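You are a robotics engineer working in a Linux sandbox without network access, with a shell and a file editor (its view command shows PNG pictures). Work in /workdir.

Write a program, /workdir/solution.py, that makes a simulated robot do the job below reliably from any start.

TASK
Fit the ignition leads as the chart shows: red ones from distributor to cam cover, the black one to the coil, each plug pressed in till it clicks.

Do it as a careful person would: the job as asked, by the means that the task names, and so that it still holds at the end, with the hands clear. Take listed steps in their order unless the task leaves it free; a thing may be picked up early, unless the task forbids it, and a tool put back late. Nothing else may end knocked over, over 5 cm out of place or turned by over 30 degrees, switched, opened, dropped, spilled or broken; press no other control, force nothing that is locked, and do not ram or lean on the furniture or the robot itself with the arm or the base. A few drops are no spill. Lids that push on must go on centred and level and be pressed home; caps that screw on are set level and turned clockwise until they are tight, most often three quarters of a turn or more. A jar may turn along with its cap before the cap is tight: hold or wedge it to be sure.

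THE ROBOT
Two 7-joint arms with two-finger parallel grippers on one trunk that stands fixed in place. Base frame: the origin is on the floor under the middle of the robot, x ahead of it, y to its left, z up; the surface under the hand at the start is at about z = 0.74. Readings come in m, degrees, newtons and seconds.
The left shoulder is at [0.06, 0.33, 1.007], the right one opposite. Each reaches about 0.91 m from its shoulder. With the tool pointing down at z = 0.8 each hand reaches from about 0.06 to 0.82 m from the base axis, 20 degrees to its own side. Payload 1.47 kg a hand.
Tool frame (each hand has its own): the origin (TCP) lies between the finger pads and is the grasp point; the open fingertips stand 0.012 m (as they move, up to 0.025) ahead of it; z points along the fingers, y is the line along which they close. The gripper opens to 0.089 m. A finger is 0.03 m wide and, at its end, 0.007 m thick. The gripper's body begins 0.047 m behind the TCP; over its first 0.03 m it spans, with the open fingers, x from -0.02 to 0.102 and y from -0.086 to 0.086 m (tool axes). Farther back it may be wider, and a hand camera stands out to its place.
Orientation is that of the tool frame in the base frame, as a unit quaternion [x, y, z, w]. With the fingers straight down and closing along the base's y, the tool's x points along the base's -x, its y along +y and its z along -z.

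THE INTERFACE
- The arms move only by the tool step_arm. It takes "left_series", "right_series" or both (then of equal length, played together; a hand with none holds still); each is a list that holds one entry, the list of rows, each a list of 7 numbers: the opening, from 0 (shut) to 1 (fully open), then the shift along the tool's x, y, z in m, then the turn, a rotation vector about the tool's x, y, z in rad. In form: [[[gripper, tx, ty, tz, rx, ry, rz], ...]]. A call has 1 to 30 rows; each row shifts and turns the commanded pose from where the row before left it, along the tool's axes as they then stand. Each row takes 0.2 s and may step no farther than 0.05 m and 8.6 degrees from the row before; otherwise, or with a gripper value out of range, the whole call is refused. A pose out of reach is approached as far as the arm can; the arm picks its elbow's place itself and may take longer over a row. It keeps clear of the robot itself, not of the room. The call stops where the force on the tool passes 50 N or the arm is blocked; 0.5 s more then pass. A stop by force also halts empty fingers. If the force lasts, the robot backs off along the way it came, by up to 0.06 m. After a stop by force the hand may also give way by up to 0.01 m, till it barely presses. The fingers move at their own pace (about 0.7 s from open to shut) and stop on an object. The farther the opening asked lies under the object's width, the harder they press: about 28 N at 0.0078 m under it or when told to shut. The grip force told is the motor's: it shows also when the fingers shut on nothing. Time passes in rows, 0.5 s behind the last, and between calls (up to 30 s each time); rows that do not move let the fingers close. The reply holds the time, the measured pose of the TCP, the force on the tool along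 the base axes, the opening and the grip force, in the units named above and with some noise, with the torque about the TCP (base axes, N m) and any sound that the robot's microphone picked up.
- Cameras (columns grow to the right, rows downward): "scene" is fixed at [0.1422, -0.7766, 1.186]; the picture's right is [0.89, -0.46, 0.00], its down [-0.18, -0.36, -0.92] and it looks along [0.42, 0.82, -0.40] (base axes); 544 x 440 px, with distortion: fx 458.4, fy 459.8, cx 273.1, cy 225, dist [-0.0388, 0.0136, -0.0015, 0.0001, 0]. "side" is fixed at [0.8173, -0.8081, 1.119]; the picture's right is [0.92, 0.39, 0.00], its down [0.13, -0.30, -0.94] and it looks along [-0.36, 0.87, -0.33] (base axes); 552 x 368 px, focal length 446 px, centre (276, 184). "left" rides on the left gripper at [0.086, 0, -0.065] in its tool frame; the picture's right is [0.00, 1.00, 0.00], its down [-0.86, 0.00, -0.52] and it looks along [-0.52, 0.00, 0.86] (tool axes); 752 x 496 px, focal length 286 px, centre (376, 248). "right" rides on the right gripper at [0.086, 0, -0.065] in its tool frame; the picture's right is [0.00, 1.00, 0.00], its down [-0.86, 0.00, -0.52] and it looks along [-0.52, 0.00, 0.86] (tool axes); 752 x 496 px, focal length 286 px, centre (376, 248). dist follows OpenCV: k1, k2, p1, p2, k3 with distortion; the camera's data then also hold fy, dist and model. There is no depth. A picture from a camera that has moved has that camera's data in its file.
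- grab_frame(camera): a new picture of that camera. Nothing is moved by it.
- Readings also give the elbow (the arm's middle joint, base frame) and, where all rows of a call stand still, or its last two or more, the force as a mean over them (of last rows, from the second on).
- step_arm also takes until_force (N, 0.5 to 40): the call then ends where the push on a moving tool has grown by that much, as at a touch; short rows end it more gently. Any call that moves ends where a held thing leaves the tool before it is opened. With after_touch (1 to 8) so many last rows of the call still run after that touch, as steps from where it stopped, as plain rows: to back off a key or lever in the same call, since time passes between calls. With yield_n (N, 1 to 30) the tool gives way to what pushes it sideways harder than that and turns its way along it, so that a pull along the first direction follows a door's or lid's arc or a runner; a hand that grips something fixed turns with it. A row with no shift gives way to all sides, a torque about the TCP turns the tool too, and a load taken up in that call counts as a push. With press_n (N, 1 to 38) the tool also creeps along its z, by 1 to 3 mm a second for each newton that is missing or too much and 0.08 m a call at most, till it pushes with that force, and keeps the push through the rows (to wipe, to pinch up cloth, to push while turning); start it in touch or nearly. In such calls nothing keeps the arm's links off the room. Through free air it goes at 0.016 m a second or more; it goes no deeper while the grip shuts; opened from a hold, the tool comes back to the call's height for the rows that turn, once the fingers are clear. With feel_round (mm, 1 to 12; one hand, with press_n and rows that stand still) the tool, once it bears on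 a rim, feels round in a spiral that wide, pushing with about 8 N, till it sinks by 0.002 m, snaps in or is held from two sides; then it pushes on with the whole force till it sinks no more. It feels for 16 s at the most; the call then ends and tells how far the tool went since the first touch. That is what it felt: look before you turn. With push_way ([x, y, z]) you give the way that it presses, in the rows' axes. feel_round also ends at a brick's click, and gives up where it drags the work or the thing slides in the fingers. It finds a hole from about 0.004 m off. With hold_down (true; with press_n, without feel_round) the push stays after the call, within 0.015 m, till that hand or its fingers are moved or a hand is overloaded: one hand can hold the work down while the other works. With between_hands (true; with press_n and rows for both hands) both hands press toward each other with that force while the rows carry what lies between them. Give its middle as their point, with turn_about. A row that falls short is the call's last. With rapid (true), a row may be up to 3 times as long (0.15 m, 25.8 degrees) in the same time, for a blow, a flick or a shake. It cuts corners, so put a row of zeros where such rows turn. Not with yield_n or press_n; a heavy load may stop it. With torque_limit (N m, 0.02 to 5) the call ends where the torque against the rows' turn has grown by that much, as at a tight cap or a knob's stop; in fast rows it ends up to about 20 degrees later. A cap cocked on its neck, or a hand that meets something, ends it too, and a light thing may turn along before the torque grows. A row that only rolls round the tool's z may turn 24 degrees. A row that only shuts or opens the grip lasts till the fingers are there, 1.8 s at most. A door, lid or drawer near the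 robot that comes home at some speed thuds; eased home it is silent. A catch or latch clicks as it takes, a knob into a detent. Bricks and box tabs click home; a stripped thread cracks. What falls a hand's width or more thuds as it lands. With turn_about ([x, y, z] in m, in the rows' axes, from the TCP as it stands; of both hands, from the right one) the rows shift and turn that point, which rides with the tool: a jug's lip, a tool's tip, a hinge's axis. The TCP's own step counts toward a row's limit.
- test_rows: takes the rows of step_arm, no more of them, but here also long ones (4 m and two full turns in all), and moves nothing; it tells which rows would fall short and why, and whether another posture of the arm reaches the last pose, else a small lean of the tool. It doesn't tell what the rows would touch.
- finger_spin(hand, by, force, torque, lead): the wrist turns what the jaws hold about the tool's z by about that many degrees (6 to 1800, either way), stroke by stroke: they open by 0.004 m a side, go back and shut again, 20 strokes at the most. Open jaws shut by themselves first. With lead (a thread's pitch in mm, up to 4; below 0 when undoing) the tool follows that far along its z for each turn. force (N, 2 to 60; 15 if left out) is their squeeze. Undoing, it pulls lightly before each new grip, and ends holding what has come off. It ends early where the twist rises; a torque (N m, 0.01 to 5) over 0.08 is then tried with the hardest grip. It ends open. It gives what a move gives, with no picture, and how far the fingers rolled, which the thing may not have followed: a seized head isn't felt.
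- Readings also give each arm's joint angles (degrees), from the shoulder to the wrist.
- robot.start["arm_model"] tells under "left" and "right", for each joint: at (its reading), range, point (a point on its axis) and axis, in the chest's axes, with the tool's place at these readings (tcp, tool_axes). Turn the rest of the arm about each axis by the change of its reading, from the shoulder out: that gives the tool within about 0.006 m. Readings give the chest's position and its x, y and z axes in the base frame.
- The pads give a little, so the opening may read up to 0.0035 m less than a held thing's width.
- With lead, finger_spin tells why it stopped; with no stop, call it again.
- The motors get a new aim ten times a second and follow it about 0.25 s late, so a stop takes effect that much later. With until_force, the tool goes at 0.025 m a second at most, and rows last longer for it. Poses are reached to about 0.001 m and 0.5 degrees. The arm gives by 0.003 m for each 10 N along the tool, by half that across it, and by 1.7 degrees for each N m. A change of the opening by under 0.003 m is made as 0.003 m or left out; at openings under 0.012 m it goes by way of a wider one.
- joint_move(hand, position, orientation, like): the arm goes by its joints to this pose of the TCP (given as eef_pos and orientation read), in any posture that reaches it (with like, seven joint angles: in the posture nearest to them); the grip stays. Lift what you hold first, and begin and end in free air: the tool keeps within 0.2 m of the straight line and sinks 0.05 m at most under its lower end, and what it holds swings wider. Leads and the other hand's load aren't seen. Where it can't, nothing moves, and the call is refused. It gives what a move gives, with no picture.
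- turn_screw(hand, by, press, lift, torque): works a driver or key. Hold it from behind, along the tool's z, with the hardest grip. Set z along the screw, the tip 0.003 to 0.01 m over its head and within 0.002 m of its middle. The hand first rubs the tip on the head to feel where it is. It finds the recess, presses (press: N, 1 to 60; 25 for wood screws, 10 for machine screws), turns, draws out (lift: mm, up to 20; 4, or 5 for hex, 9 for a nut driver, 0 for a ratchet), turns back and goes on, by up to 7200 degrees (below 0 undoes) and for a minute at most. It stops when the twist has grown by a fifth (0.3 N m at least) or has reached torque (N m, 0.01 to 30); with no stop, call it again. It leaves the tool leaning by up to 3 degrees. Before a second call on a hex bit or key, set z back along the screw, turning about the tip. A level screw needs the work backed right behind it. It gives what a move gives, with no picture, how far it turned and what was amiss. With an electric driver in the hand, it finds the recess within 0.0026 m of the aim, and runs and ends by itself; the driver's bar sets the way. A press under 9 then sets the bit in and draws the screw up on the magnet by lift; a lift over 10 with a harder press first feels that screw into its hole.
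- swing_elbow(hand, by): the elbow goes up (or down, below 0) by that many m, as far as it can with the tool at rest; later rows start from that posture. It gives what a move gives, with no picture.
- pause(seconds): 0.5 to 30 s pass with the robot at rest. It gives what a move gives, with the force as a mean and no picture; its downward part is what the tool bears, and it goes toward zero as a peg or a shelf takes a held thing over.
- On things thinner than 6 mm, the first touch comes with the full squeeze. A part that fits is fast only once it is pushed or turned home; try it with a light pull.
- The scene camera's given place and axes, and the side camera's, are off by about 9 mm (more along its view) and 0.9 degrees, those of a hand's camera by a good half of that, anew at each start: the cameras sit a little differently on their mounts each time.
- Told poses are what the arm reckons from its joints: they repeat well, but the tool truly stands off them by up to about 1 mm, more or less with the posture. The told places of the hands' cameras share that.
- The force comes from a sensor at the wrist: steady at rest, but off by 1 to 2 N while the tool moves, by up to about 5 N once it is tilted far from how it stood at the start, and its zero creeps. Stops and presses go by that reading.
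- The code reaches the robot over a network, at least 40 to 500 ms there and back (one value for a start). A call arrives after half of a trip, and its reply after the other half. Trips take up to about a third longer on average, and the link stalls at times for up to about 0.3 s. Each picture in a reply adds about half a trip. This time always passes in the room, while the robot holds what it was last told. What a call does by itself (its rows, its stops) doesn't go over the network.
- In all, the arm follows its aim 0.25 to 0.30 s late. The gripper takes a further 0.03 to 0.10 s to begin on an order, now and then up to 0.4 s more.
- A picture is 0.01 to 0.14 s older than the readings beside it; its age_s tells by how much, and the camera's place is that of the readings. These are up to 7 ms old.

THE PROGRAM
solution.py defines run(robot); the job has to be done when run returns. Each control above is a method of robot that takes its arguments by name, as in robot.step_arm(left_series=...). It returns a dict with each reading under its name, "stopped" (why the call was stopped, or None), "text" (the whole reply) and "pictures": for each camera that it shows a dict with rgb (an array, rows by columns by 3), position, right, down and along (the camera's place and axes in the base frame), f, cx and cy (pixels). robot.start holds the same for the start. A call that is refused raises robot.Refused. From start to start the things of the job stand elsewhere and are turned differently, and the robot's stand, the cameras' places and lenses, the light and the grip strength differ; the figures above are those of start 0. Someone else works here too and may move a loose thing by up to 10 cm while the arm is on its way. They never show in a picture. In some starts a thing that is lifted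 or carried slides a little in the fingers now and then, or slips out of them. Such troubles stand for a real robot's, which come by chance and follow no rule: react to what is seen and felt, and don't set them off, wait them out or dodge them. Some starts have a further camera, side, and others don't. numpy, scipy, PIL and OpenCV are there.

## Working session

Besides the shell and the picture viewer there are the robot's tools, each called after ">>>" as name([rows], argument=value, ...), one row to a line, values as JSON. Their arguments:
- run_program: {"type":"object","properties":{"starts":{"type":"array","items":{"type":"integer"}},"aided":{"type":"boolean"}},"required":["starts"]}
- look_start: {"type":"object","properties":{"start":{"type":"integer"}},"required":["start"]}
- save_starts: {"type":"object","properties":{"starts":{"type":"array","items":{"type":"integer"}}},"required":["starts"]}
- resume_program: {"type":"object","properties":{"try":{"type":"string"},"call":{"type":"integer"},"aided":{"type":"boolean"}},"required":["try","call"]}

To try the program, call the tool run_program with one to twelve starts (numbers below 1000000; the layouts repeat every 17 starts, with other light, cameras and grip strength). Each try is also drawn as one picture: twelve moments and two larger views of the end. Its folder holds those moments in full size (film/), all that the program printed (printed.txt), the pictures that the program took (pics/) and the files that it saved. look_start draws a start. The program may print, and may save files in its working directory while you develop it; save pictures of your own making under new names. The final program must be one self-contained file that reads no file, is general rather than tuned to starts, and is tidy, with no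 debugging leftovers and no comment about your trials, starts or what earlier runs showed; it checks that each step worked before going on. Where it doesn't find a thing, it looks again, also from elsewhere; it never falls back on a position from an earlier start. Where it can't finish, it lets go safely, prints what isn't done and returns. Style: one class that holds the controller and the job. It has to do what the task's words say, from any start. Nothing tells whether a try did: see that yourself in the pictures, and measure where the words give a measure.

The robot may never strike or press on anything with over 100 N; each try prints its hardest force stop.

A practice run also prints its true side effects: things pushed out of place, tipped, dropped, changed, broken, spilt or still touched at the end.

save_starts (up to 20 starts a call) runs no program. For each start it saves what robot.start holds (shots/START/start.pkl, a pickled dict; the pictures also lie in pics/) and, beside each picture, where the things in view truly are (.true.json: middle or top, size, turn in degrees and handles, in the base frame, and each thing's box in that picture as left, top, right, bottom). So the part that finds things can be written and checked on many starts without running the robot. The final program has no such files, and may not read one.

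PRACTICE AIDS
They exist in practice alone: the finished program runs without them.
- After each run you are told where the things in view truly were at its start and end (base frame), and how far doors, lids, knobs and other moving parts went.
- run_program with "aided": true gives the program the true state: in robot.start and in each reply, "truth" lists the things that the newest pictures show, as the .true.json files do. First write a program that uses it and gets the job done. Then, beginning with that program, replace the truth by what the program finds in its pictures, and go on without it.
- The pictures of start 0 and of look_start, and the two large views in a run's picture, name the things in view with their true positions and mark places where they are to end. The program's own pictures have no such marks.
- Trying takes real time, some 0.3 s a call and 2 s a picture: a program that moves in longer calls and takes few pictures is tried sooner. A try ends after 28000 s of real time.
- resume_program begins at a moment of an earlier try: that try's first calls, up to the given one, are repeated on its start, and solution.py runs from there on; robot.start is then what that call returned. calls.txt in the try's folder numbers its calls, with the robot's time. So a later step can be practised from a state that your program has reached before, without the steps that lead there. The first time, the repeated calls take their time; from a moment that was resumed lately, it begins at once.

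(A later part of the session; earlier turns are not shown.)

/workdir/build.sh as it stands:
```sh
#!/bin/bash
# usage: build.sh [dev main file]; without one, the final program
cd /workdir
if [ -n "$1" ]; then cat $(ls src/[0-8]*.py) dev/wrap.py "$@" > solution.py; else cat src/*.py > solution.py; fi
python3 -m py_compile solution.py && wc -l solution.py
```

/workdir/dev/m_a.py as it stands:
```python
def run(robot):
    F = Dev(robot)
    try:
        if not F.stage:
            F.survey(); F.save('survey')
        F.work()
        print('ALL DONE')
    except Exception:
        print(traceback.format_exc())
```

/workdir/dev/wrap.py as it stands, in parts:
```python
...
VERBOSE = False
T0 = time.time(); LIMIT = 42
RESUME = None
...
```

```bash
cd /workdir; cat src/50_drag.py src/60_insert.py
```

```text
    # ------------------------------------------------------------------ gripping and dragging on the bench

    def neighbours(self, plug):
        """The spots (n, 3) round a plug, 1 mm apart, that other leads cover, at the height of cord, pin or boot."""
        level = unit(plug.axis * (1, 1, 0))
        along, across = np.mgrid[-60:46, -45:46] * 0.001
        grid = np.r_[plug.shoulder[:2], BENCH + 0.007] + along[..., None] * level + across[..., None] * np.cross(UP, level)
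        own = np.interp(along, (-0.06, -BOOT_LENGTH, -BOOT_STRAIGHT, 0.002, 0.003, PIN_LENGTH + 0.002, PIN_LENGTH + 0.003),
                        (0.009, 0.006, BOOT_RADIUS, BOOT_RADIUS, PIN_RADIUS, PIN_RADIUS, -0.003))
        heights = np.zeros_like(along)
        for view in plug.views:
            tints = self.tints(view)
            other = np.abs(across) > own + 0.0012 + 0.004 * np.linalg.norm(view.place - plug.shoulder)
            rubber = np.maximum(tints["red"], tints["black"])
            for tint, width, height in ((rubber, 3, 0.007), (tints["brass"], 3, 0.0115), (rubber, 11, 0.016)):
                covered = ((sample(view, tint * view.free, grid) > 0.6) & other).astype(np.uint8)
                covered = cv2.morphologyEx(covered, cv2.MORPH_OPEN, cv2.getStructuringElement(cv2.MORPH_ELLIPSE, (width, width)))
                heights = np.maximum(heights, covered * height)
        grid[..., 2] = BENCH + heights
        return grid[heights > 0]

    @staticmethod
    def crowding(spots, place, axes, opening):
        """Cost of a grip whose fingers would land on some of the spots or shut on them."""
        columns = spots - np.outer((0, 0.004, 0.008), UP)[:, None]
        local = np.abs((columns - place) @ axes - (0, 0, FINGER_TIP - 0.03))
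        area = np.sum((local < (FINGER_HALF_WIDTH + 0.001, opening / 2 + 0.0075, 0.0295)).all(-1).any(0))
        return 3 * (1 - np.exp(-area / 25)) + area / 200

    def regret(self, place, axes):
        """Cost of a grip for being near, or like, those that have failed."""
        return sum((np.linalg.norm(place - at) < 0.04) * 0.5 + (np.linalg.norm(place - at) < 0.006 and np.trace(axes.T @ tool) > 2.8) * 2
                   for at, tool in self.misses)

    def plan_drag_grip(self, hand, plug, route=()):
        """The best grip for moving a lead by that plug, or None; one that also serves along the route is preferred."""
        grips, level, spots = [], unit(plug.axis * (1, 1, 0)), self.neighbours(plug)
        for behind, narrow, lift, slants, yaws, price in DRAG_GRIPS:
            for slant, yaw, roll, flip in itertools.product(slants, yaws, (0,) if lift else (0, -10, 10, -20, 20, -30, 30), (1, -1)):
                way = flip * turn(UP * np.radians(yaw)) @ level
                lean = turn(way * np.radians(roll))
                axes, opening, across = lean @ grip_axes(way, UP, slant), narrow + 0.0004 * abs(yaw), np.cross(UP, way)
                place = plug.shoulder - behind * level - way * 0.009 * slant / 55
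                place[2] = BENCH + lift - (self.hand_shape(opening)[:8, :3] @ axes[2]).min()
                place += across * (lean[:, 2] @ across) / lean[2, 2] * (place[2] - plug.shoulder[2])
                cost = price + abs(slant - 40) / 60 + (yaw / 30) ** 2 + abs(roll) / 12 + (flip < 0) * 0.8
                cost += self.crowding(spots, place, axes, opening) + self.regret(place, axes)
                grips.append(Record(place=place, axes=axes, away=lean[:, 2], opening=opening, lift=lift, cost=cost))
        best = None
        for grip in sorted(grips, key=lambda grip: grip.cost):
            if best is not None and grip.cost > best.cost:
                break
            joints = self.usable(hand, grip.place, grip.axes, grip.opening, 0.005)
            if joints is None or self.usable(hand, grip.place + 0.05 * grip.away, grip.axes, LOOK_OPENING, 0.004) is None:
                continue
            short = [self.usable(hand, *self.carried(grip, plug, *stop, DRAG_HEIGHT), grip.opening, -0.02) is None for stop in route]
            grip.cost += 25 * self.arch_touch(hand, joints) + 3 * sum(short[:-1]) + (3 if hand == "left" else 0.8) * sum(short[-1:])
            if best is None or grip.cost < best.cost:
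                best = grip
        return best

    @staticmethod
    def carried(grip, plug, shoulder, axis, lift=0.0):
        """Tool pose at which that grip has moved the plug over the bench to a new place and direction."""
        spin = turn(UP * np.radians(bearing(axis) - bearing(plug.axis)))
        place = np.r_[shoulder[:2], plug.shoulder[2] + lift] + spin @ (grip.place - plug.shoulder)
        return place, spin @ grip.axes

    def approach(self, hand, plug, plan):
        """Bring the open hand over a plug and look at it again from there. Returns plug and grip, or None."""
        grip = tried = plan(plug)
        for _ in range(3):
            if grip is None:
                break
            self.set_opening(hand, max(LOOK_OPENING, grip.opening))
            tried = grip
            if not self.travel(hand, grip.place + 0.05 * grip.away, grip.axes):
                break
            plug = self.find_again(self.picture(hand), plug)
            grip = plug and plan(plug)
            if grip and np.linalg.norm(grip.place - tried.place) < 0.04 and np.trace(grip.axes.T @ tried.axes) > 2.4:
                return plug, grip
        if tried is not None:
            self.misses.append((tried.place, tried.axes))
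        return None

    def find_again(self, view, plug):
        """The same plug in a closer view, or None."""
        alike = [other for other in self.find_plugs(view, plug.shoulder) if other.colour == plug.colour and other.axis @ plug.axis > 0.5]
        if not alike:
            return None
        seen = self.fit_plug([view], min(alike, key=lambda other: np.linalg.norm(other.shoulder - plug.shoulder)))
        seen.views = [view]
        return seen

    def shut_on(self, hand, grip):
        """Lower the fingers on both sides of a plug till they touch, and shut them. True if they hold it."""
        self.follow(hand, [(grip.place + 0.05 * grip.away, grip.axes)], step=0.02)
        self.opening[hand] = grip.opening
        self.settle(hand, grip.place + 0.018 * grip.away, grip.axes)
        self.shift(hand, -0.022 * grip.away, step=0.003, until_force=3.5)
        place = self.pose(hand)[0] + 0.0008 * UP
        if grip.lift:
            place[2] = max(place[2], grip.place[2])
        if place[2] < grip.place[2] + 0.0045:
            self.follow(hand, [(place, grip.axes)])
            self.set_opening(hand, 0.0)
            if self.holding(hand):
                grip.place = self.pose(hand)[0]
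                return True
        self.misses.append((grip.place, grip.axes))
        self.let_go(hand, grip.opening, grip.away)
        return False

    def let_go(self, hand, opening, away=UP):
        self.set_opening(hand, opening)
        self.shift(hand, 0.05 * away)

    def holding(self, hand):
        return self.state[hand + "_opening"] > 0.0025

    def take(self, hand, plug, route=()):
        """Grip a plug for moving its lead along a route of (place, direction). Returns plug and grip, or None."""
        found = self.approach(hand, plug, lambda seen: self.plan_drag_grip(hand, seen, route))
        return found if found is not None and self.shut_on(hand, found[1]) else None

    def drag(self, hand, plug, route, gently=False):
        """Pull a lead by a plug along a route, just over the bench and as far as the arm can follow. True if it moved."""
        found = self.take(hand, plug, route)
        if found is None:
            return False
        plug, grip = found
        poses, steps, joints = [(grip.place + DRAG_HEIGHT * grip.away, grip.axes)], [], self.joints(hand)
        for pose in (self.carried(grip, plug, *stop, DRAG_HEIGHT) for stop in route):
            steps += self.between((steps or poses)[-1], pose, 0.025, 6)
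        for place, axes in steps:
            place = self.pushed_clear(place, axes, grip.opening)
            joints = None if place is None else self.inverse(hand, place, axes, joints)
            if joints is None or self.arm_clearance(hand, joints) < 0:
                break
            poses.append((place, axes))
        self.follow(hand, poses, step=0.045, angle=8, **({"until_force": 9} if gently or self.snagged else {}))
        moved = np.linalg.norm(self.pose(hand)[0] - poses[0][0]) > 0.6 * np.linalg.norm(steps[-1][0] - poses[0][0]) - 0.005
        if not moved:
            self.misses.append((grip.place, grip.axes))
        self.shift(hand, (grip.place[2] + 0.003 - self.aim[hand][0][2]) * UP, step=0.006, until_force=4)
        self.let_go(hand, max(grip.opening + 0.004, 0.024))
        return moved

    def pushed_clear(self, place, axes, opening):
        """The place, shifted across the lane as little as keeps the hand clear of the room, or None."""
        for aside in (0, 0.01, -0.01, 0.02, -0.02, 0.03, -0.03, 0.045, -0.045):
            if self.hand_clearance(place + (aside, 0, 0), axes, opening) > 0.007:
                return place + (aside, 0, 0)
        return None

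    # ------------------------------------------------------------------ holding and fitting plugs

    def plan_fit_grip(self, hand, plug):
        """A slanted grip on the boot of a lying plug that leaves the pin and the boot's front free, or None.

        The black lead is too short for both hands to lean over it, so the hand for the coil stands more upright.
        """
        level = unit(plug.axis * (1, 1, 0))
        for lean in (28, 20) if (hand, plug.colour) == ("right", "black") else (57, 52, 47):
            slant = min(lean + dip(plug.axis), 57)
            axes = grip_axes(plug.axis, UP, slant)
            low, front = np.array([(-FINGER_HALF_WIDTH, 0, FINGER_TIP), (FINGER_HALF_WIDTH, 0, FINGER_TIP)]) @ axes.T
            place = np.r_[plug.shoulder[:2], BENCH - low[2]]
            place -= level * ((place + front - plug.shoulder) @ plug.axis + 0.0012) / (level @ plug.axis)
            if all(self.usable(hand, place + UP * up, axes, LOOK_OPENING, 0.006) is not None for up in (0, 0.05)):
                return Record(place=place, axes=axes, away=UP, opening=0.03, lift=0.0, slant=slant)
        return None

    def measure_tilt(self, hand, plug):
        """The plug's pose from further views with the hand rolled about it: a springy cord can tip it onto its pin."""
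        views, (place, axes) = list(plug.views), self.aim[hand]
        for side in (-1, 1):
            for roll in (24, 17, 11):
                spin = turn(plug.axis * side * np.radians(roll))
                pose = plug.shoulder + spin @ (place - plug.shoulder), spin @ axes
                if self.usable(hand, *pose, self.opening[hand], 0.006) is not None:
                    self.follow(hand, [pose])
                    views.append(self.picture(hand))
                    break
        self.follow(hand, [(place, axes)])
        return self.fit_plug(views, plug)

    def pick_up(self, hand, plug):
        """Grip a plug so that it can be fitted, and note how it sits in the hand. True if it is held."""
        found = self.approach(hand, plug, lambda seen: self.plan_fit_grip(hand, seen))
        if found is None:
            return False
        plug = self.measure_tilt(hand, found[0])
        self.log("tilt", hand, plug.shoulder, round(dip(plug.axis), 1), round(plug.misfit, 3), "flat", found[0].shoulder)
        grip = self.plan_fit_grip(hand, plug)
        if grip is None or not self.shut_on(hand, grip):
            return False
        if abs(self.state[hand + "_opening"] - 2 * BOOT_RADIUS) > 0.0025:
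            self.let_go(hand, grip.opening)
            return False
        self.held[hand] = Record(colour=plug.colour, slant=grip.slant, lay=(plug.shoulder, bearing(plug.axis), dip(plug.axis)),
                                 shoulder=grip.axes.T @ (plug.shoulder - grip.place) * (1, 0, 1))
        self.tag = "gripped"
        self.picture(hand)
        self.tag = ""
        return True

    def holding_pose(self, hand, shoulder, way, pitch):
        """Tool pose that has the held plug's shoulder at a place and its pin pitched down from a heading (degrees)."""
        sin, cos = np.sin(np.radians(pitch)), np.cos(np.radians(pitch))
        axes = grip_axes(heading(way) * cos - UP * sin, heading(way) * sin + UP * cos, self.held[hand].slant)
        return shoulder - axes @ self.held[hand].shoulder, axes

    def move_plugs(self, stop):
        """Take the held plugs to a stop, which is (shoulder, heading, pitch) per hand. True if they got there."""
        poses = {hand: self.holding_pose(hand, *stop[hand]) for hand in stop if hand in self.held}
        return not poses or self.play([poses], step=0.025, angle=6)

    def carry(self, stops):
        """Take the held plugs through stops, and keep these as the way back. True if no plug was lost."""
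        for stop in stops:
            if not self.move_plugs(stop) or not all(self.holding(hand) for hand in self.held):
                return False
            self.trail.append(stop)
        return True

    def plan_carry(self, colour, ends):
        """Stops that stand both plugs up, so that the cord rises into an arch, and bring them over their sockets."""
        cord = LEAD_LENGTH[colour] - 2 * BOOT_LENGTH
        over = {hand: self.sockets[name] + (PIN_LENGTH + HOVER) * UP for hand, name in ends.items()}
        start = np.mean([self.held[hand].lay[0] for hand in ends], axis=0)
        end = np.mean(list(over.values()), axis=0) + (0.11, 0, 0)
        stops = []
        for share, height, turned, pitch in ((0.1, 0.05, 0.0, 45), (0.6, 0.11, 0.3, 62), (1.0, 0.15, 0.75, 75)):
            ways = {hand: 90 * SIDE[hand] * (1 - turned) + self.hand_way(hand, name) * turned for hand, name in ends.items()}
            bend = np.arccos(np.cos(np.radians(pitch)) * np.mean(np.abs(np.sin(np.radians(list(ways.values()))))))
            span = 0.96 * cord * np.sin(bend) / bend + 2 * BOOT_LENGTH * np.cos(bend)
            middle = np.r_[(start + (end - start) * share)[:2], BENCH + height]
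            stops.append({hand: (middle + (0, SIDE[hand] * span / 2, 0), ways[hand], pitch) for hand in ends})
        for behind, pitch in ((0.07, 82), (0.0, 90)):
            stops.append({hand: (over[hand] + (behind, 0, 0), self.hand_way(hand, name), pitch) for hand, name in ends.items()})
        return stops

    @staticmethod
    def hand_way(hand, name):
        """Heading from a socket to the hand that fills it: behind the row, and a little to the hand's own side."""
        return {"coil": -45, "C": 30}.get(name, 15 * SIDE[hand])

    def seat(self, hand, name):
        """Press the plug that hangs over the named socket home. True if it clicked."""
        self.tag = "over"
        view, socket, way = self.picture(hand), self.sockets[name], self.hand_way(hand, name)
        self.tag = ""
        pixel = self.sight_sockets(view, self.sockets, 0.005).get(name)
        if pixel is not None:
            ray = view.axes @ np.r_[(pixel - view.centre) / view.f, 1]
            off = view.place + ray * (socket[2] - view.place[2]) / ray[2] - socket
            socket = socket + off - 0.6 * heading(way) * (off @ heading(way))
        self.log("seat", name, (socket - self.sockets[name]) * 1000)
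        return self.insert(hand, *self.holding_pose(hand, socket + PIN_LENGTH * UP, way, 90), way)

    def withdraw(self, ends):
        """Let go of the fitted plugs and draw both hands back from under the arch."""
        self.opening.update({hand: 0.024 for hand in ends})
        self.play([{hand: self.aim[hand] for hand in ends}])
        self.held.clear()
        self.trail.clear()
        stops = [{hand: (self.aim[hand][0] + heading(self.hand_way(hand, name)) * out + UP * up, self.aim[hand][1])
                  for hand, name in ends.items()} for out, up in ((0.012, 0.012), (0.07, 0.03), (0.1, 0.05))]
        self.play(stops, step=0.02)

    def insert(self, hand, level, axes, way):
        """Try for the hole round the pose at which the pin's tip is at its rim. True once the plug has clicked home."""
        for ahead, aside in PROBES:
            self.settle(hand, level + 0.001 * (ahead * heading(way) + aside * heading(way + 90) + 4 * UP), axes)
            self.follow(hand, [self.aim[hand]] * 3)
            self.log("probe", ahead, aside)
            if self.press_home(hand, level[2]):
                return True
            self.follow(hand, [(np.r_[self.pose(hand)[0][:2], level[2] + 0.006], axes)], step=0.006)
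            if not self.holding(hand):
                break
        return False

    def press_home(self, hand, level):
        """Press down in short steps, yielding to side loads, till the click and a firm seat; ends early on the rim."""
        clicks, idle = self.clicks, self.force(hand)
        self.shift(hand, -0.006 * UP, step=0.003)
        for _ in range(28):
            load, depth = self.force(hand) - idle, level - self.pose(hand)[0][2]
            self.log("  press", round(depth * 1000, 1), load, self.clicks - clicks)
            if load[2] > (16 if self.clicks > clicks else 11 if depth < 0.0065 else 33) or depth > PIN_LENGTH + 0.007:
                break
            self.shift(hand, np.r_[np.clip(0.0002 * load[:2], -0.001, 0.001), -0.0015])
        self.follow(hand, [(self.pose(hand)[0] + 0.0005 * UP, self.aim[hand][1])])
        return self.clicks > clicks
```

```bash
cd /workdir; cat src/70_job.py; ./build.sh dev/m_a.py; df -h /workdir; du -sh runs
```

```text
    # ------------------------------------------------------------------ sorting the leads on the bench

    def lane(self, y):
        """A place on the line behind the row along which a lead is laid out before it is fitted."""
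        row = self.sockets["C"][0]
        return np.array([min(row + 0.18, max(row + 0.15, 0.6)), y, BENCH + BOOT_RADIUS])

    def plugs_in(self, views):
        """The loose plugs in the views, each once and as the nearest view shows it."""
        plugs = []
        for view in views:
            for plug in self.find_plugs(view):
                plug.views, plug.range = [view], np.linalg.norm(plug.shoulder - view.place)
                plugs.append(plug)
        single = []
        for plug in sorted(plugs, key=lambda plug: plug.range):
            if all(other.views[0] is plug.views[0] or np.linalg.norm(other.shoulder - plug.shoulder) > 0.015 for other in single):
                single.append(plug)
        return single

    def scan(self, thorough):
        """The loose plugs that both hands see from their rests and, if thorough, from further places."""
        for hand in SIDE:
            self.rest(hand)
        views = [self.picture(hand) for hand in SIDE]
        self.find_chart(views)
        if thorough:
            row, middle = self.sockets["C"][:2]
            views += [self.look_down("right", row + x, y, 0.34) for x, y in ((0.03, -0.85), (0.15, -0.55), (0.15, middle - 0.05))]
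        plugs = self.plugs_in([view for view in views if view is not None])
        self.log("scan", [(plug.colour[0], *plug.shoulder[:2].round(2).tolist(), round(bearing(plug.axis))) for plug in plugs])
        return plugs

    def best_drag(self, options):
        """The (hand, plug, route) that is easiest to do, of options (hand, plug, route, extra cost), or None."""
        grips = [self.plan_drag_grip(*option[:3]) for option in options]
        self.log("options", [(option[0], option[1].shoulder[:2].round(3).tolist(), grip and round(float(grip.cost), 1)) for grip, option in zip(grips, options)])
        costs = [(grip.cost + option[3], option[:3]) for grip, option in zip(grips, options) if grip is not None]
        return min(costs, key=lambda cost: cost[0])[1] if costs else None

    def drag_best(self, options):
        choice = self.best_drag(options)
        return choice is not None and self.drag(*choice)

    def yard_route(self, plug, others):
        """The way for a right plug that takes its lead out of the lane and lays it beside those in the yard.

        Each red lead goes less deep and farther back than the last, so that its near plug stands out; the black one lies behind all.
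        """
        row, lane = self.sockets["C"][0], self.lane(0)[0]
        gate = np.array([np.clip(plug.shoulder[0], row + 0.1, row + 0.2), min(plug.shoulder[1], self.sockets["coil"][1]) - 0.15, 0])
        if plug.colour == "black":
            end = np.array([lane + 0.09, YARD_DEPTHS[1] - LEAD_LENGTH["black"] - 0.01, 0])
            return [(np.r_[max(gate[0], lane + 0.06), gate[1:]], heading(-85)), (end, heading(-90))]
        waiting = [other.shoulder[1] + 0.065 for other in others if other.colour == "red" and other.axis[1] > 0 and other.shoulder[1] < LANE_END]
        depth = np.clip(max(waiting, default=-1.0), *YARD_DEPTHS)
        end = np.array([max(row - 0.07, 0.27) + depth - YARD_DEPTHS[0], depth - LEAD_LENGTH["red"], 0])
        return [(gate, heading(-90)), ((gate + 3 * end) / 4 - (0.02, 0, 0), heading(-85)), (end, heading(-80))]

    def lane_route(self, plug, y):
        """The way for a left plug that pulls its lead along the lane, up to y."""
        entry = np.clip(plug.shoulder[1] + 0.08, self.sockets["coil"][1] - 0.1, y)
        return [(self.lane(entry), heading(85)), (self.lane(y), heading(90))]

    def return_route(self, plug):
        """A U-turn, after which the plug leads the other way."""
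        side, (x, y) = np.sign(plug.axis[1]), plug.shoulder[:2]
        x = min(max(x, self.lane(0)[0] - 0.1), self.lane(0)[0] + 0.02)
        return [(np.array([x + out, y - side * back, 0]), heading(side * way))
                for out, back, way in ((0.02, 0.02, 20), (0.05, 0.14, -40), (0.04, 0.32, -60))]

    def parking_options(self, plugs, strays, keep):
        """Drags that take strays to the yard: the front ones first, the black one late, and the plug keep last of all."""
        return [("right", plug, self.yard_route(plug, plugs), 12 * plug.shoulder[0] + 1.5 * (plug.colour == "black") + 3 * (plug is keep))
                for plug in plugs if not self.points_left(plug) and plug.shoulder[1] > LANE_END - LEAD_LENGTH[plug.colour]
                and any(stray.colour == plug.colour for stray in strays)]

    def part(self, head, options):
        """Hold one lead by its left plug while another, which has hooked onto it, is pulled away. True if that moved."""
        choice = self.best_drag(options)
        found = choice and self.take("left", head)
        if not found:
            return False
        moved = self.drag(*choice, gently=True)
        self.let_go("left", max(found[1].opening + 0.004, 0.024), found[1].away)
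        return moved

    def stir(self, plugs, awkward):
        """When the plain moves fail: take any of the awkward plugs to the yard, or turn its lead round. True if one moved."""
        options = [(hand, plug, self.return_route(plug), 1) for plug in awkward for hand in SIDE]
        options += [("right", plug, self.yard_route(plug, plugs), 0) for plug in awkward
                    if not self.points_left(plug) and plug.shoulder[1] > LANE_END - 0.2]
        return self.drag_best([(hand, plug, route, extra + 3 * (plug.shoulder[1] < LANE_END)) for hand, plug, route, extra in options])

    def lay_out(self, colour):
        """Get one lead of that colour to lie straight and alone in the lane; returns its left plug."""
        goal, handover = self.sockets["C"][1] + np.array([0.44 if colour == "red" else 0.31, 0.17])
        fetched, failures = False, 0
        for _ in range(45):
            plugs = self.scan(thorough=failures > 0)
            heads = [plug for plug in plugs if plug.colour == colour and self.points_left(plug)]
            head = max(heads, key=lambda plug: plug.shoulder[1], default=None)
            tail = head and self.mate(head, plugs)
            strays = [plug for plug in plugs if plug.shoulder[1] > LANE_END and plug is not head and plug is not tail]
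            handed = head is not None and head.shoulder[1] > handover - 0.06
            if failures % 3 == 2:
                done = self.stir(plugs, strays or [plug for plug in plugs if plug.colour == colour])
            elif strays and not (fetched and handed) and failures < 6:
                done = self.drag_best(self.parking_options(plugs, strays, None))
            elif not handed:
                fetched = done = self.drag_best([("right", plug, self.lane_route(plug, handover), -12 * plug.shoulder[:2].sum())
                                                 for plug in heads])
            elif head.shoulder[1] < goal - 0.04 or self.plan_fit_grip("left", head) is None:
                done = self.drag("left", head, self.lane_route(head, goal))
            elif strays and failures < 6:
                done = self.part(head, self.parking_options(plugs, strays, tail))
            elif tail is not None and self.plan_fit_grip("right", tail) is None:
                done = self.drag("right", tail, [(self.lane(head.shoulder[1] - LEAD_LENGTH[colour] + 0.005), heading(-90))])
            elif tail is not None:
                self.rest("right")
                return head
            else:
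                done = False
            failures = 0 if done else failures + 1
            if failures > 11:
                break
        raise GiveUp(f"no {colour} lead could be laid out")

    @staticmethod
    def points_left(plug):
        return plug.axis[1] > 0.2

    @staticmethod
    def mate(head, plugs):
        """The plug at the other end of a lead that lies about straight, or None."""
        def misfit(plug):
            return abs(np.linalg.norm(head.shoulder - plug.shoulder) - LEAD_LENGTH[head.colour] + 0.01)

        tails = [plug for plug in plugs if plug.colour == head.colour and plug.axis[1] < 0 and misfit(plug) < 0.05]
        return min(tails, key=misfit, default=None)

    # ------------------------------------------------------------------ the job

    def take_both_ends(self, colour):
        """Grip the laid-out lead with the left hand, tilt that out of the way, and grip the other end with the right."""
        head = self.lay_out(colour)
        if not self.pick_up("left", head):
            return False
        head.shoulder, way, pitch = self.held["left"].lay
        if not self.carry([{"left": (head.shoulder + 0.02 * UP, way, pitch)}, {"left": (head.shoulder + 0.035 * UP, 90, 45)}]):
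            return False
        tail = self.mate(head, self.plugs_in([self.picture("right")]))
        if tail is None or not self.pick_up("right", tail):
            return False
        shoulder, way, pitch = self.held["right"].lay
        return self.carry([{**self.trail[-1], "right": (shoulder + (0, 0.008, 0.02), way, pitch)}])

    def fit_lead(self, colour, ends):
        """One try at a lead. True once both of its plugs have clicked home and the hands are away."""
        if not self.take_both_ends(colour):
            return False
        self.film("both")
        self.save("both" + ends["left"])
        if not self.carry(self.plan_carry(colour, ends)):
            return False
        self.film("over")
        if not all(self.holding(hand) and self.seat(hand, name) for hand, name in ends.items()):
            return False
        self.withdraw(ends)
        self.fitted.append((colour, ends))
        self.misses.clear()
        self.snagged = False
        for hand in SIDE:
            self.rest(hand)
        self.film("done")
        self.save(ends["left"])
        return True

    def put_down(self):
        """Take what the hands hold back the way that it came, out of its socket if need be, and lay it in the lane."""
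        for stop in reversed(self.trail):
            for hand in [hand for hand in self.held if not self.holding(hand)]:
                del self.held[hand]
                self.snagged = True
                self.shift(hand, 0.05 * (UP + heading(45 * SIDE[hand])))
                self.rest(hand)
            if "right" in self.held and "right" not in stop:
                self.lay_down("right")
            self.move_plugs(stop)
        self.trail.clear()
        for hand in list(self.held):
            self.lay_down(hand)

    def lay_down(self, hand):
        shoulder, way, pitch = self.held[hand].lay
        self.move_plugs({hand: (shoulder + 0.003 * UP, way, pitch)})
        del self.held[hand]
        self.let_go(hand, 0.03)
        self.rest(hand)

    def work(self):
        for colour, ends in LEADS[len(self.fitted):]:
            for _ in range(6):
                if self.fit_lead(colour, ends):
                    break
                self.log("FAILED TRY", ends, list(self.held))
                self.film("failed")
                self.put_down()
                self.film("down")
            else:
                raise GiveUp(f"the {colour} lead would not go in")
1425 solution.py
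Filesystem      Size  Used Avail Use% Mounted on
/dev/vda        252G  5.3G   76G   7% /
3.8G	runs
```

```bash
cd /workdir; sed -i 's/LIMIT = 42/LIMIT = 60/' dev/wrap.py; ./build.sh dev/m_a.py
```

```text
1425 solution.py
```

>>> run_program(starts=[34,35,36,37,38,39,40,41,42,43,45,46], aided=true)

```text
start 34: the program ran to its end; ended at 1053 s after 738 calls; force stops 0; side effects: none; picture: runs/016_start34/film.png
truly, at the start (base frame, m): red ignition lead middle [0.649, -0.08, 0.755]; red plug middle [0.743, 0.207, 0.749], turned 164.0 degrees; red plug middle [0.575, -0.374, 0.748], turned -12.0 degrees; red ignition lead middle [0.547, 0.122, 0.744]; red plug middle [0.521, 0.424, 0.748], turned -2.0 degrees; red plug middle [0.572, -0.18, 0.748], turned 2.0 degrees; red ignition lead middle [0.532, 0.038, 0.744]; red plug middle [0.5, 0.339, 0.748], turned -141.0 degrees; red plug middle [0.562, -0.263, 0.748], turned -2.0 degrees; red ignition lead middle [0.634, 0.027, 0.744]; red plug middle [0.641, 0.329, 0.748], turned 175.0 degrees; red plug middle [0.632, -0.277, 0.748], turned 0.0 degrees; black ignition lead middle [0.705, -0.1, 0.744]; black plug middle [0.688, 0.072, 0.748], turned -174.0 degrees; black plug middle [0.724, -0.272, 0.748], turned 4.0 degrees
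truly, at the end (base frame, m): red ignition lead middle [0.425, 0.027, 1.003]; red plug middle [0.428, 0.13, 0.851], turned -166.0 degrees; red plug middle [0.442, -0.083, 0.851], turned -9.0 degrees; red ignition lead middle [0.406, 0.043, 0.988]; red plug middle [0.428, 0.21, 0.851], turned -162.0 degrees; red plug middle [0.398, -0.127, 0.851], turned -20.0 degrees; red ignition lead middle [0.43, -0.041, 1.004]; red plug middle [0.428, 0.05, 0.851], turned -166.0 degrees; red plug middle [0.442, -0.127, 0.851], turned -16.0 degrees; red ignition lead middle [0.404, 0.103, 0.981]; red plug middle [0.427, 0.29, 0.851], turned -155.0 degrees; red plug middle [0.398, -0.083, 0.851], turned -20.0 degrees; black ignition lead middle [0.424, -0.174, 0.94]; black plug middle [0.42, -0.105, 0.851], turned -14.0 degrees; black plug middle [0.42, -0.245, 0.851], turned 179.0 degrees

start 35: the program ran to its end; ended at 892 s after 724 calls; force stops 0; side effects: none; picture: runs/016_start35/film.png
truly, at the start (base frame, m): red ignition lead middle [0.471, -0.025, 0.748]; red plug middle [0.469, 0.277, 0.748], turned 1.0 degrees; red plug middle [0.483, -0.328, 0.748], turned -175.0 degrees; red ignition lead middle [0.472, 0.099, 0.748]; red plug middle [0.528, 0.395, 0.748], turned 166.0 degrees; red plug middle [0.436, -0.202, 0.748], turned -10.0 degrees; red ignition lead middle [0.547, -0.045, 0.744]; red plug middle [0.562, 0.258, 0.748], turned -158.0 degrees; red plug middle [0.532, -0.348, 0.748], turned -10.0 degrees; red ignition lead middle [0.654, 0.032, 0.745]; red plug middle [0.653, 0.334, 0.748], turned 0.0 degrees; red plug middle [0.644, -0.272, 0.748], turned 176.0 degrees; black ignition lead middle [0.616, -0.05, 0.744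]; black plug middle [0.628, 0.123, 0.748], turned -166.0 degrees; black plug middle [0.606, -0.222, 0.748], turned -159.0 degrees; ignition chart middle [0.747, -0.017, 0.904], turned -93.0 degrees
truly, at the end (base frame, m): red ignition lead middle [0.381, -0.033, 1.006]; red plug middle [0.378, 0.05, 0.851], turned -165.0 degrees; red plug middle [0.392, -0.127, 0.851], turned -19.0 degrees; red ignition lead middle [0.376, 0.027, 1.003]; red plug middle [0.378, 0.13, 0.851], turned -167.0 degrees; red plug middle [0.392, -0.083, 0.851], turned -15.0 degrees; red ignition lead middle [0.355, 0.041, 0.988]; red plug middle [0.378, 0.21, 0.851], turned -163.0 degrees; red plug middle [0.348, -0.127, 0.851], turned -21.0 degrees; red ignition lead middle [0.354, 0.103, 0.981]; red plug middle [0.377, 0.29, 0.851], turned -168.0 degrees; red plug middle [0.348, -0.083, 0.851], turned -13.0 degrees; black ignition lead middle [0.365, -0.175, 0.941]; black plug middle [0.37, -0.105, 0.851], turned -149.0 degrees; black plug middle [0.37, -0.245, 0.851], turned -45.0 degrees; ignition chart middle [0.747, -0.017, 0.904], turned -93.0 degrees

start 36: the program ran to its end; ended at 1180 s after 759 calls; force stops 0; side effects: none; picture: runs/016_start36/film.png
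truly, at the start (base frame, m): red ignition lead middle [0.634, -0.002, 0.749]; red plug middle [0.78, 0.258, 0.753], turned -104.0 degrees; red plug middle [0.575, -0.29, 0.748], turned -174.0 degrees; red ignition lead middle [0.55, 0.134, 0.744]; red plug middle [0.555, 0.436, 0.748], turned -173.0 degrees; red plug middle [0.521, -0.167, 0.748], turned 177.0 degrees; red ignition lead middle [0.738, -0.084, 0.749]; red plug middle [0.735, 0.215, 0.749], turned 6.0 degrees; red plug middle [0.809, -0.375, 0.749], turned -142.0 degrees; red ignition lead middle [0.694, 0.142, 0.744]; red plug middle [0.711, 0.442, 0.748], turned -174.0 degrees; red plug middle [0.663, -0.157, 0.748], turned -179.0 degrees; black ignition lead middle [0.76, -0.033, 0.745]; black plug middle [0.725, 0.136, 0.748], turned -168.0 degrees; black plug middle [0.799, -0.202, 0.748], turned 10.0 degrees
truly, at the end (base frame, m): red ignition lead middle [0.479, 0.016, 1.006]; red plug middle [0.478, 0.1, 0.851], turned -166.0 degrees; red plug middle [0.491, -0.077, 0.851], turned -6.0 degrees; red ignition lead middle [0.46, 0.092, 0.988]; red plug middle [0.478, 0.26, 0.851], turned -166.0 degrees; red plug middle [0.448, -0.077, 0.851], turned -15.0 degrees; red ignition lead middle [0.464, 0.155, 0.982]; red plug middle [0.478, 0.34, 0.851], turned 16.0 degrees; red plug middle [0.448, -0.033, 0.851], turned 171.0 degrees; red ignition lead middle [0.475, 0.068, 1.003]; red plug middle [0.478, 0.18, 0.851], turned -164.0 degrees; red plug middle [0.492, -0.034, 0.851], turned -28.0 degrees; black ignition lead middle [0.467, -0.124, 0.941]; black plug middle [0.47, -0.055, 0.851], turned -149.0 degrees; black plug middle [0.47, -0.195, 0.852], turned -45.0 degrees; ignition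 chart middle [0.899, 0.104, 0.904], turned -78.0 degrees

start 37: the program ran to its end; ended at 1134 s after 775 calls; force stops 0; side effects: none; picture: runs/016_start37/film.png
truly, at the start (base frame, m): red ignition lead middle [0.517, -0.016, 0.747]; red plug middle [0.63, 0.254, 0.759], turned 38.0 degrees; red plug middle [0.517, -0.311, 0.748], turned -166.0 degrees; red ignition lead middle [0.641, -0.048, 0.748]; red plug middle [0.657, 0.254, 0.749], turned -14.0 degrees; red plug middle [0.602, -0.348, 0.748], turned 173.0 degrees; red ignition lead middle [0.529, 0.109, 0.744]; red plug middle [0.536, 0.411, 0.748], turned -7.0 degrees; red plug middle [0.501, -0.191, 0.748], turned -13.0 degrees; red ignition lead middle [0.636, -0.012, 0.744]; red plug middle [0.631, 0.29, 0.748], turned 176.0 degrees; red plug middle [0.67, -0.313, 0.748], turned 7.0 degrees; black ignition lead middle [0.684, -0.013, 0.744]; black plug middle [0.679, 0.16, 0.748], turned -19.0 degrees; black plug middle [0.708, -0.184, 0.748], turned -158.0 degrees
truly, at the end (base frame, m): red ignition lead middle [0.435, -0.034, 1.006]; red plug middle [0.428, 0.05, 0.851], turned -163.0 degrees; red plug middle [0.442, -0.127, 0.851], turned -14.0 degrees; red ignition lead middle [0.414, 0.041, 0.989]; red plug middle [0.428, 0.21, 0.851], turned 13.0 degrees; red plug middle [0.398, -0.127, 0.851], turned 169.0 degrees; red ignition lead middle [0.429, 0.019, 1.002]; red plug middle [0.428, 0.13, 0.851], turned -164.0 degrees; red plug middle [0.442, -0.083, 0.851], turned -18.0 degrees; red ignition lead middle [0.405, 0.103, 0.981]; red plug middle [0.428, 0.29, 0.851], turned -164.0 degrees; red plug middle [0.398, -0.083, 0.851], turned -20.0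 degrees; black ignition lead middle [0.415, -0.174, 0.941]; black plug middle [0.42, -0.105, 0.851], turned -152.0 degrees; black plug middle [0.42, -0.245, 0.851], turned -44.0 degrees; ignition chart middle [0.803, -0.039, 0.904], turned -85.0 degrees

start 38: the program ran to its end; ended at 1202 s after 762 calls; force stops 0; side effects: none; picture: runs/016_start38/film.png
truly, at the start (base frame, m): red ignition lead middle [0.513, 0.058, 0.744]; red plug middle [0.521, -0.245, 0.748], turned -1.0 degrees; red ignition lead middle [0.556, 0.088, 0.744]; red plug middle [0.538, 0.391, 0.748], turned -4.0 degrees; red plug middle [0.572, -0.214, 0.748], turned 0.0 degrees; red ignition lead middle [0.633, -0.027, 0.746]; red plug middle [0.752, 0.247, 0.748], turned 155.0 degrees; red plug middle [0.575, -0.323, 0.748], turned -8.0 degrees; red ignition lead middle [0.676, 0.051, 0.744]; red plug middle [0.639, 0.35, 0.748], turned -167.0 degrees; red plug middle [0.702, -0.251, 0.748], turned -173.0 degrees; black ignition lead middle [0.735, -0.108, 0.748]; black plug middle [0.695, 0.06, 0.748], turned -167.0 degrees; black plug middle [0.792, -0.272, 0.748], turned 20.0 degrees
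truly, at the end (base frame, m): red ignition lead middle [0.432, -0.034, 1.006]; red plug middle [0.428, 0.05, 0.851], turned -163.0 degrees; red plug middle [0.442, -0.127, 0.851], turned -16.0 degrees; red ignition lead middle [0.406, 0.043, 0.988]; red plug middle [0.428, 0.21, 0.851], turned -163.0 degrees; red plug middle [0.398, -0.127, 0.851], turned -18.0 degrees; red ignition lead middle [0.426, 0.02, 1.002]; red plug middle [0.428, 0.13, 0.851], turned -165.0 degrees; red plug middle [0.442, -0.083, 0.851], turned -18.0 degrees; red ignition lead middle [0.405, 0.103, 0.981]; red plug middle [0.428, 0.29, 0.851], turned -165.0 degrees; red plug middle [0.398, -0.083, 0.851], turned -19.0 degrees; black ignition lead middle [0.418, -0.174, 0.94]; black plug middle [0.42, -0.105, 0.851], turned 105.0 degrees; black plug middle [0.42, -0.245, 0.851], turned 63.0 degrees; ignition chart middle [0.824, 0.011, 0.904], turned -100.0 degrees

start 39: the program ran to its end; ended at 34 s after 18 calls; force stops 0; side effects: none; picture: runs/016_start39/film.png
truly, at the start (base frame, m): red ignition lead middle [0.563, 0.075, 0.744]; red plug middle [0.556, 0.378, 0.748], turned -2.0 degrees; red plug middle [0.57, -0.228, 0.748], turned -1.0 degrees; red ignition lead middle [0.657, -0.069, 0.748]; red plug middle [0.698, 0.229, 0.748], turned 171.0 degrees; red plug middle [0.61, -0.368, 0.748], turned 175.0 degrees; red ignition lead middle [0.671, -0.036, 0.744]; red plug middle [0.628, 0.263, 0.748], turned 0.0 degrees; red plug middle [0.727, -0.334, 0.748], turned 6.0 degrees; red ignition lead middle [0.686, 0.115, 0.747]; red plug middle [0.684, 0.414, 0.748], turned 11.0 degrees; red plug middle [0.656, -0.185, 0.748], turned -175.0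 degrees; black ignition lead middle [0.739, -0.072, 0.744]; black plug middle [0.714, 0.099, 0.748], turned -146.0 degrees; black plug middle [0.765, -0.243, 0.748], turned -156.0 degrees
truly, at the end (base frame, m): red ignition lead middle [0.563, 0.075, 0.744]; red plug middle [0.556, 0.378, 0.748], turned -2.0 degrees; red plug middle [0.57, -0.228, 0.748], turned -1.0 degrees; red ignition lead middle [0.657, -0.069, 0.748]; red plug middle [0.698, 0.229, 0.748], turned 171.0 degrees; red plug middle [0.61, -0.368, 0.748], turned 175.0 degrees; red ignition lead middle [0.671, -0.036, 0.744]; red plug middle [0.628, 0.263, 0.748], turned 0.0 degrees; red plug middle [0.727, -0.334, 0.748], turned 6.0 degrees; red ignition lead middle [0.686, 0.115, 0.747]; red plug middle [0.684, 0.414, 0.748], turned 11.0 degrees; red plug middle [0.656, -0.185, 0.748], turned -175.0 degrees; black ignition lead middle [0.739, -0.072, 0.744]; black plug middle [0.714, 0.099, 0.748], turned -146.0 degrees; black plug middle [0.765, -0.243, 0.748], turned -156.0 degrees

start 40: the program ran to its end; ended at 1018 s after 721 calls; force stops 0; side effects: none; picture: runs/016_start40/film.png
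truly, at the start (base frame, m): red ignition lead middle [0.54, -0.087, 0.746]; red plug middle [0.561, 0.213, 0.748], turned -177.0 degrees; red plug middle [0.486, -0.384, 0.748], turned -14.0 degrees; red ignition lead middle [0.555, 0.016, 0.749]; red plug middle [0.549, 0.317, 0.748], turned -6.0 degrees; red plug middle [0.546, -0.285, 0.748], turned -6.0 degrees; red ignition lead middle [0.571, 0.134, 0.751]; red plug middle [0.591, 0.435, 0.748], turned -5.0 degrees; red plug middle [0.585, -0.166, 0.749], turned -166.0 degrees; red ignition lead middle [0.783, -0.042, 0.745]; red plug middle [0.814, 0.259, 0.748], turned -7.0 degrees; red plug middle [0.753, -0.344, 0.748], turned 175.0 degrees; black ignition lead middle [0.722, -0.09, 0.744]; black plug middle [0.753, 0.08, 0.748], turned 180.0 degrees; black plug middle [0.691, -0.261, 0.748], turned -165.0 degrees
truly, at the end (base frame, m): red ignition lead middle [0.455, -0.798, 0.745]; red plug middle [0.527, -0.505, 0.749], turned -100.0 degrees; red ignition lead middle [0.524, -0.205, 0.767]; red plug middle [0.439, -0.111, 0.828], turned -49.0 degrees; red plug middle [0.371, -0.252, 0.748], turned -131.0 degrees; red ignition lead middle [0.457, 0.103, 0.98]; red plug middle [0.478, 0.29, 0.851], turned -164.0 degrees; red plug middle [0.448, -0.082, 0.852], turned -29.0 degrees; red ignition lead middle [0.616, 0.029, 0.744]; red plug middle [0.62, 0.331, 0.748], turned -2.0 degrees; red plug middle [0.6, -0.274, 0.748], turned 159.0 degrees; black ignition lead middle [0.709, -0.601, 0.744]; black plug middle [0.71, -0.428, 0.748], turned -37.0 degrees; black plug middle [0.712, -0.774, 0.748], turned 2.0 degrees; ignition chart middle [0.916, -0.082, 0.904], turned -77.0 degrees

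start 41: the program ran to its end; ended at 1450 s after 873 calls; force stops 0; side effects: none; picture: runs/016_start41/film.png
truly, at the start (base frame, m): red ignition lead middle [0.554, -0.046, 0.744]; red plug middle [0.517, 0.254, 0.748], turned 5.0 degrees; red plug middle [0.583, -0.348, 0.748], turned -173.0 degrees; red ignition lead middle [0.494, 0.115, 0.744]; red plug middle [0.491, 0.418, 0.748], turned -7.0 degrees; red plug middle [0.496, -0.188, 0.748], turned -3.0 degrees; red ignition lead middle [0.6, 0.031, 0.744]; red plug middle [0.59, 0.333, 0.748], turned -179.0 degrees; red plug middle [0.652, -0.265, 0.748], turned -161.0 degrees; red ignition lead middle [0.551, 0.057, 0.746]; red plug middle [0.549, 0.36, 0.748], turned -180.0 degrees; red plug middle [0.545, -0.247, 0.748], turned -3.0 degrees; black ignition lead middle [0.683, -0.063, 0.744]; black plug middle [0.676, 0.109, 0.748], turned -167.0 degrees; black plug middle [0.691, -0.236, 0.748], turned -152.0 degrees
truly, at the end (base frame, m): red ignition lead middle [0.432, -0.033, 1.006]; red plug middle [0.428, 0.05, 0.851], turned -165.0 degrees; red plug middle [0.442, -0.127, 0.851], turned -10.0 degrees; red ignition lead middle [0.404, 0.104, 0.98]; red plug middle [0.428, 0.29, 0.851], turned -166.0 degrees; red plug middle [0.398, -0.083, 0.851], turned -11.0 degrees; red ignition lead middle [0.427, 0.02, 1.002]; red plug middle [0.428, 0.13, 0.851], turned -166.0 degrees; red plug middle [0.442, -0.083, 0.851], turned -18.0 degrees; red ignition lead middle [0.406, 0.04, 0.989]; red plug middle [0.428, 0.21, 0.851], turned -165.0 degrees; red plug middle [0.398, -0.127, 0.851], turned -15.0 degrees; black ignition lead middle [0.418, -0.175, 0.941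]; black plug middle [0.42, -0.105, 0.851], turned -147.0 degrees; black plug middle [0.42, -0.245, 0.851], turned -47.0 degrees; ignition chart middle [0.786, 0.037, 0.904], turned -90.0 degrees

start 42: the program ran to its end; ended at 1114 s after 769 calls; force stops 0; side effects: none; picture: runs/016_start42/film.png
truly, at the start (base frame, m): red ignition lead middle [0.432, -0.013, 0.744]; red plug middle [0.447, 0.289, 0.748], turned -6.0 degrees; red plug middle [0.416, -0.316, 0.748], turned -5.0 degrees; red ignition lead middle [0.472, 0.102, 0.744]; red plug middle [0.48, 0.405, 0.748], turned -8.0 degrees; red plug middle [0.462, -0.201, 0.748], turned -5.0 degrees; red ignition lead middle [0.507, -0.009, 0.744]; red plug middle [0.488, 0.293, 0.748], turned -152.0 degrees; red plug middle [0.524, -0.312, 0.748], turned -4.0 degrees; red ignition lead middle [0.602, -0.045, 0.746]; red plug middle [0.597, 0.256, 0.748], turned -172.0 degrees; red plug middle [0.59, -0.348, 0.748], turned 0.0 degrees; black ignition lead middle [0.591, -0.053, 0.744]; black plug middle [0.545, 0.113, 0.748], turned -135.0 degrees; black plug middle [0.64, -0.22, 0.748], turned -134.0 degrees
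truly, at the end (base frame, m): red ignition lead middle [0.333, -0.034, 1.006]; red plug middle [0.328, 0.05, 0.851], turned -165.0 degrees; red plug middle [0.342, -0.127, 0.851], turned -14.0 degrees; red ignition lead middle [0.327, 0.025, 1.002]; red plug middle [0.328, 0.13, 0.851], turned -165.0 degrees; red plug middle [0.342, -0.083, 0.851], turned -16.0 degrees; red ignition lead middle [0.305, 0.041, 0.988]; red plug middle [0.328, 0.21, 0.851], turned -164.0 degrees; red plug middle [0.298, -0.127, 0.851], turned -22.0 degrees; red ignition lead middle [0.305, 0.103, 0.98]; red plug middle [0.328, 0.29, 0.851], turned -164.0 degrees; red plug middle [0.298, -0.083, 0.851], turned -11.0 degrees; black ignition lead middle [0.316, -0.174, 0.941]; black plug middle [0.32, -0.105, 0.851], turned -150.0 degrees; black plug middle [0.32, -0.245, 0.851], turned -45.0 degrees

start 43: the program ran to its end; ended at 422 s after 303 calls; force stops 0; side effects: none; picture: runs/016_start43/film.png
truly, at the start (base frame, m): red ignition lead middle [0.558, -0.031, 0.744]; red plug middle [0.545, 0.269, 0.748], turned -168.0 degrees; red plug middle [0.524, -0.331, 0.748], turned 167.0 degrees; red ignition lead middle [0.603, 0.166, 0.744]; red plug middle [0.588, 0.468, 0.748], turned -4.0 degrees; red plug middle [0.616, -0.137, 0.748], turned -1.0 degrees; red ignition lead middle [0.711, -0.021, 0.744]; red plug middle [0.746, 0.28, 0.748], turned -163.0 degrees; red plug middle [0.676, -0.322, 0.748], turned -14.0 degrees; red ignition lead middle [0.667, 0.151, 0.744]; red plug middle [0.662, 0.454, 0.748], turned -169.0 degrees; red plug middle [0.671, -0.152, 0.748], turned -136.0 degrees; black ignition lead middle [0.746, -0.098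, 0.744]; black plug middle [0.761, 0.074, 0.748], turned -175.0 degrees; black plug middle [0.733, -0.271, 0.748], turned -159.0 degrees
truly, at the end (base frame, m): red ignition lead middle [0.422, -0.83, 0.744]; red plug middle [0.472, -0.531, 0.748], turned -6.0 degrees; red ignition lead middle [0.435, -0.837, 0.745]; red plug middle [0.489, -0.539, 0.748], turned 167.0 degrees; red ignition lead middle [0.464, -0.817, 0.748]; red plug middle [0.552, -0.528, 0.748], turned 160.0 degrees; red ignition lead middle [0.652, 0.168, 0.744]; red plug middle [0.669, 0.47, 0.748], turned -178.0 degrees; red plug middle [0.616, -0.132, 0.748], turned 164.0 degrees; black ignition lead middle [0.671, -0.604, 0.744]; black plug middle [0.645, -0.433, 0.748], turned -13.0 degrees; black plug middle [0.71, -0.773, 0.748], turned -162.0 degrees

start 45: the program ran to its end; ended at 1033 s after 643 calls; force stops 0; side effects: ht red a on the floor; ht red b on the floor; picture: runs/016_start45/film.png
truly, at the start (base frame, m): red ignition lead middle [0.516, 0.024, 0.747]; red plug middle [0.527, 0.324, 0.761], turned 134.0 degrees; red plug middle [0.475, -0.275, 0.748], turned -10.0 degrees; red ignition lead middle [0.53, 0.142, 0.748]; red plug middle [0.501, 0.442, 0.749], turned -167.0 degrees; red plug middle [0.56, -0.159, 0.748], turned 8.0 degrees; red ignition lead middle [0.602, -0.036, 0.745]; red plug middle [0.693, 0.249, 0.75], turned -120.0 degrees; red plug middle [0.553, -0.334, 0.748], turned -13.0 degrees; red ignition lead middle [0.661, 0.108, 0.744]; red plug middle [0.679, 0.41, 0.748], turned -7.0 degrees; red plug middle [0.626, -0.193, 0.748], turned -9.0 degrees; black ignition lead middle [0.675, -0.117, 0.744];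 black plug middle [0.718, 0.05, 0.748], turned -163.0 degrees; black plug middle [0.632, -0.285, 0.748], turned -174.0 degrees
truly, at the end (base frame, m): red ignition lead middle [0.406, 0.042, 0.987]; red plug middle [0.428, 0.21, 0.851], turned -166.0 degrees; red plug middle [0.398, -0.127, 0.851], turned -20.0 degrees; red ignition lead middle [0.424, 0.021, 1.002]; red plug middle [0.428, 0.13, 0.851], turned -165.0 degrees; red plug middle [0.441, -0.083, 0.851], turned -28.0 degrees; red ignition lead middle [0.404, 0.103, 0.981]; red plug middle [0.428, 0.29, 0.851], turned -162.0 degrees; red plug middle [0.398, -0.083, 0.851], turned -19.0 degrees; black ignition lead middle [0.416, -0.173, 0.941]; black plug middle [0.42, -0.104, 0.851], turned -135.0 degrees; black plug middle [0.42, -0.245, 0.851], turned -47.0 degrees

start 46: the program ran to its end; ended at 896 s after 743 calls; force stops 0; side effects: none; picture: runs/016_start46/film.png
truly, at the start (base frame, m): red ignition lead middle [0.564, -0.073, 0.744]; red plug middle [0.508, 0.224, 0.748], turned 8.0 degrees; red plug middle [0.625, -0.37, 0.748], turned -1.0 degrees; red ignition lead middle [0.571, 0.09, 0.746]; red plug middle [0.568, 0.391, 0.748], turned -175.0 degrees; red plug middle [0.521, -0.207, 0.749], turned -92.0 degrees; red ignition lead middle [0.666, -0.026, 0.744]; red plug middle [0.67, 0.276, 0.748], turned -11.0 degrees; red plug middle [0.662, -0.33, 0.748], turned -5.0 degrees; red ignition lead middle [0.606, -0.025, 0.746]; red plug middle [0.627, 0.276, 0.748], turned -3.0 degrees; red plug middle [0.531, -0.315, 0.748], turned 164.0 degrees; black ignition lead middle [0.688, -0.028, 0.744]; black plug middle [0.681, 0.144, 0.748],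 turned -13.0 degrees; black plug middle [0.708, -0.2, 0.748], turned -164.0 degrees
truly, at the end (base frame, m): red ignition lead middle [0.406, 0.044, 0.988]; red plug middle [0.428, 0.21, 0.851], turned -167.0 degrees; red plug middle [0.398, -0.127, 0.851], turned -16.0 degrees; red ignition lead middle [0.431, -0.035, 1.005]; red plug middle [0.428, 0.05, 0.851], turned -164.0 degrees; red plug middle [0.442, -0.127, 0.851], turned -28.0 degrees; red ignition lead middle [0.404, 0.104, 0.98]; red plug middle [0.428, 0.29, 0.851], turned -161.0 degrees; red plug middle [0.398, -0.083, 0.851], turned -24.0 degrees; red ignition lead middle [0.426, 0.019, 1.003]; red plug middle [0.428, 0.13, 0.851], turned -163.0 degrees; red plug middle [0.442, -0.083, 0.851], turned -25.0 degrees; black ignition lead middle [0.416, -0.174, 0.941]; black plug middle [0.42, -0.105, 0.851], turned -160.0 degrees; black plug middle [0.42, -0.245, 0.851], turned -43.0 degrees; ignition chart middle [0.811, 0.104, 0.904], turned -97.0 degrees
```

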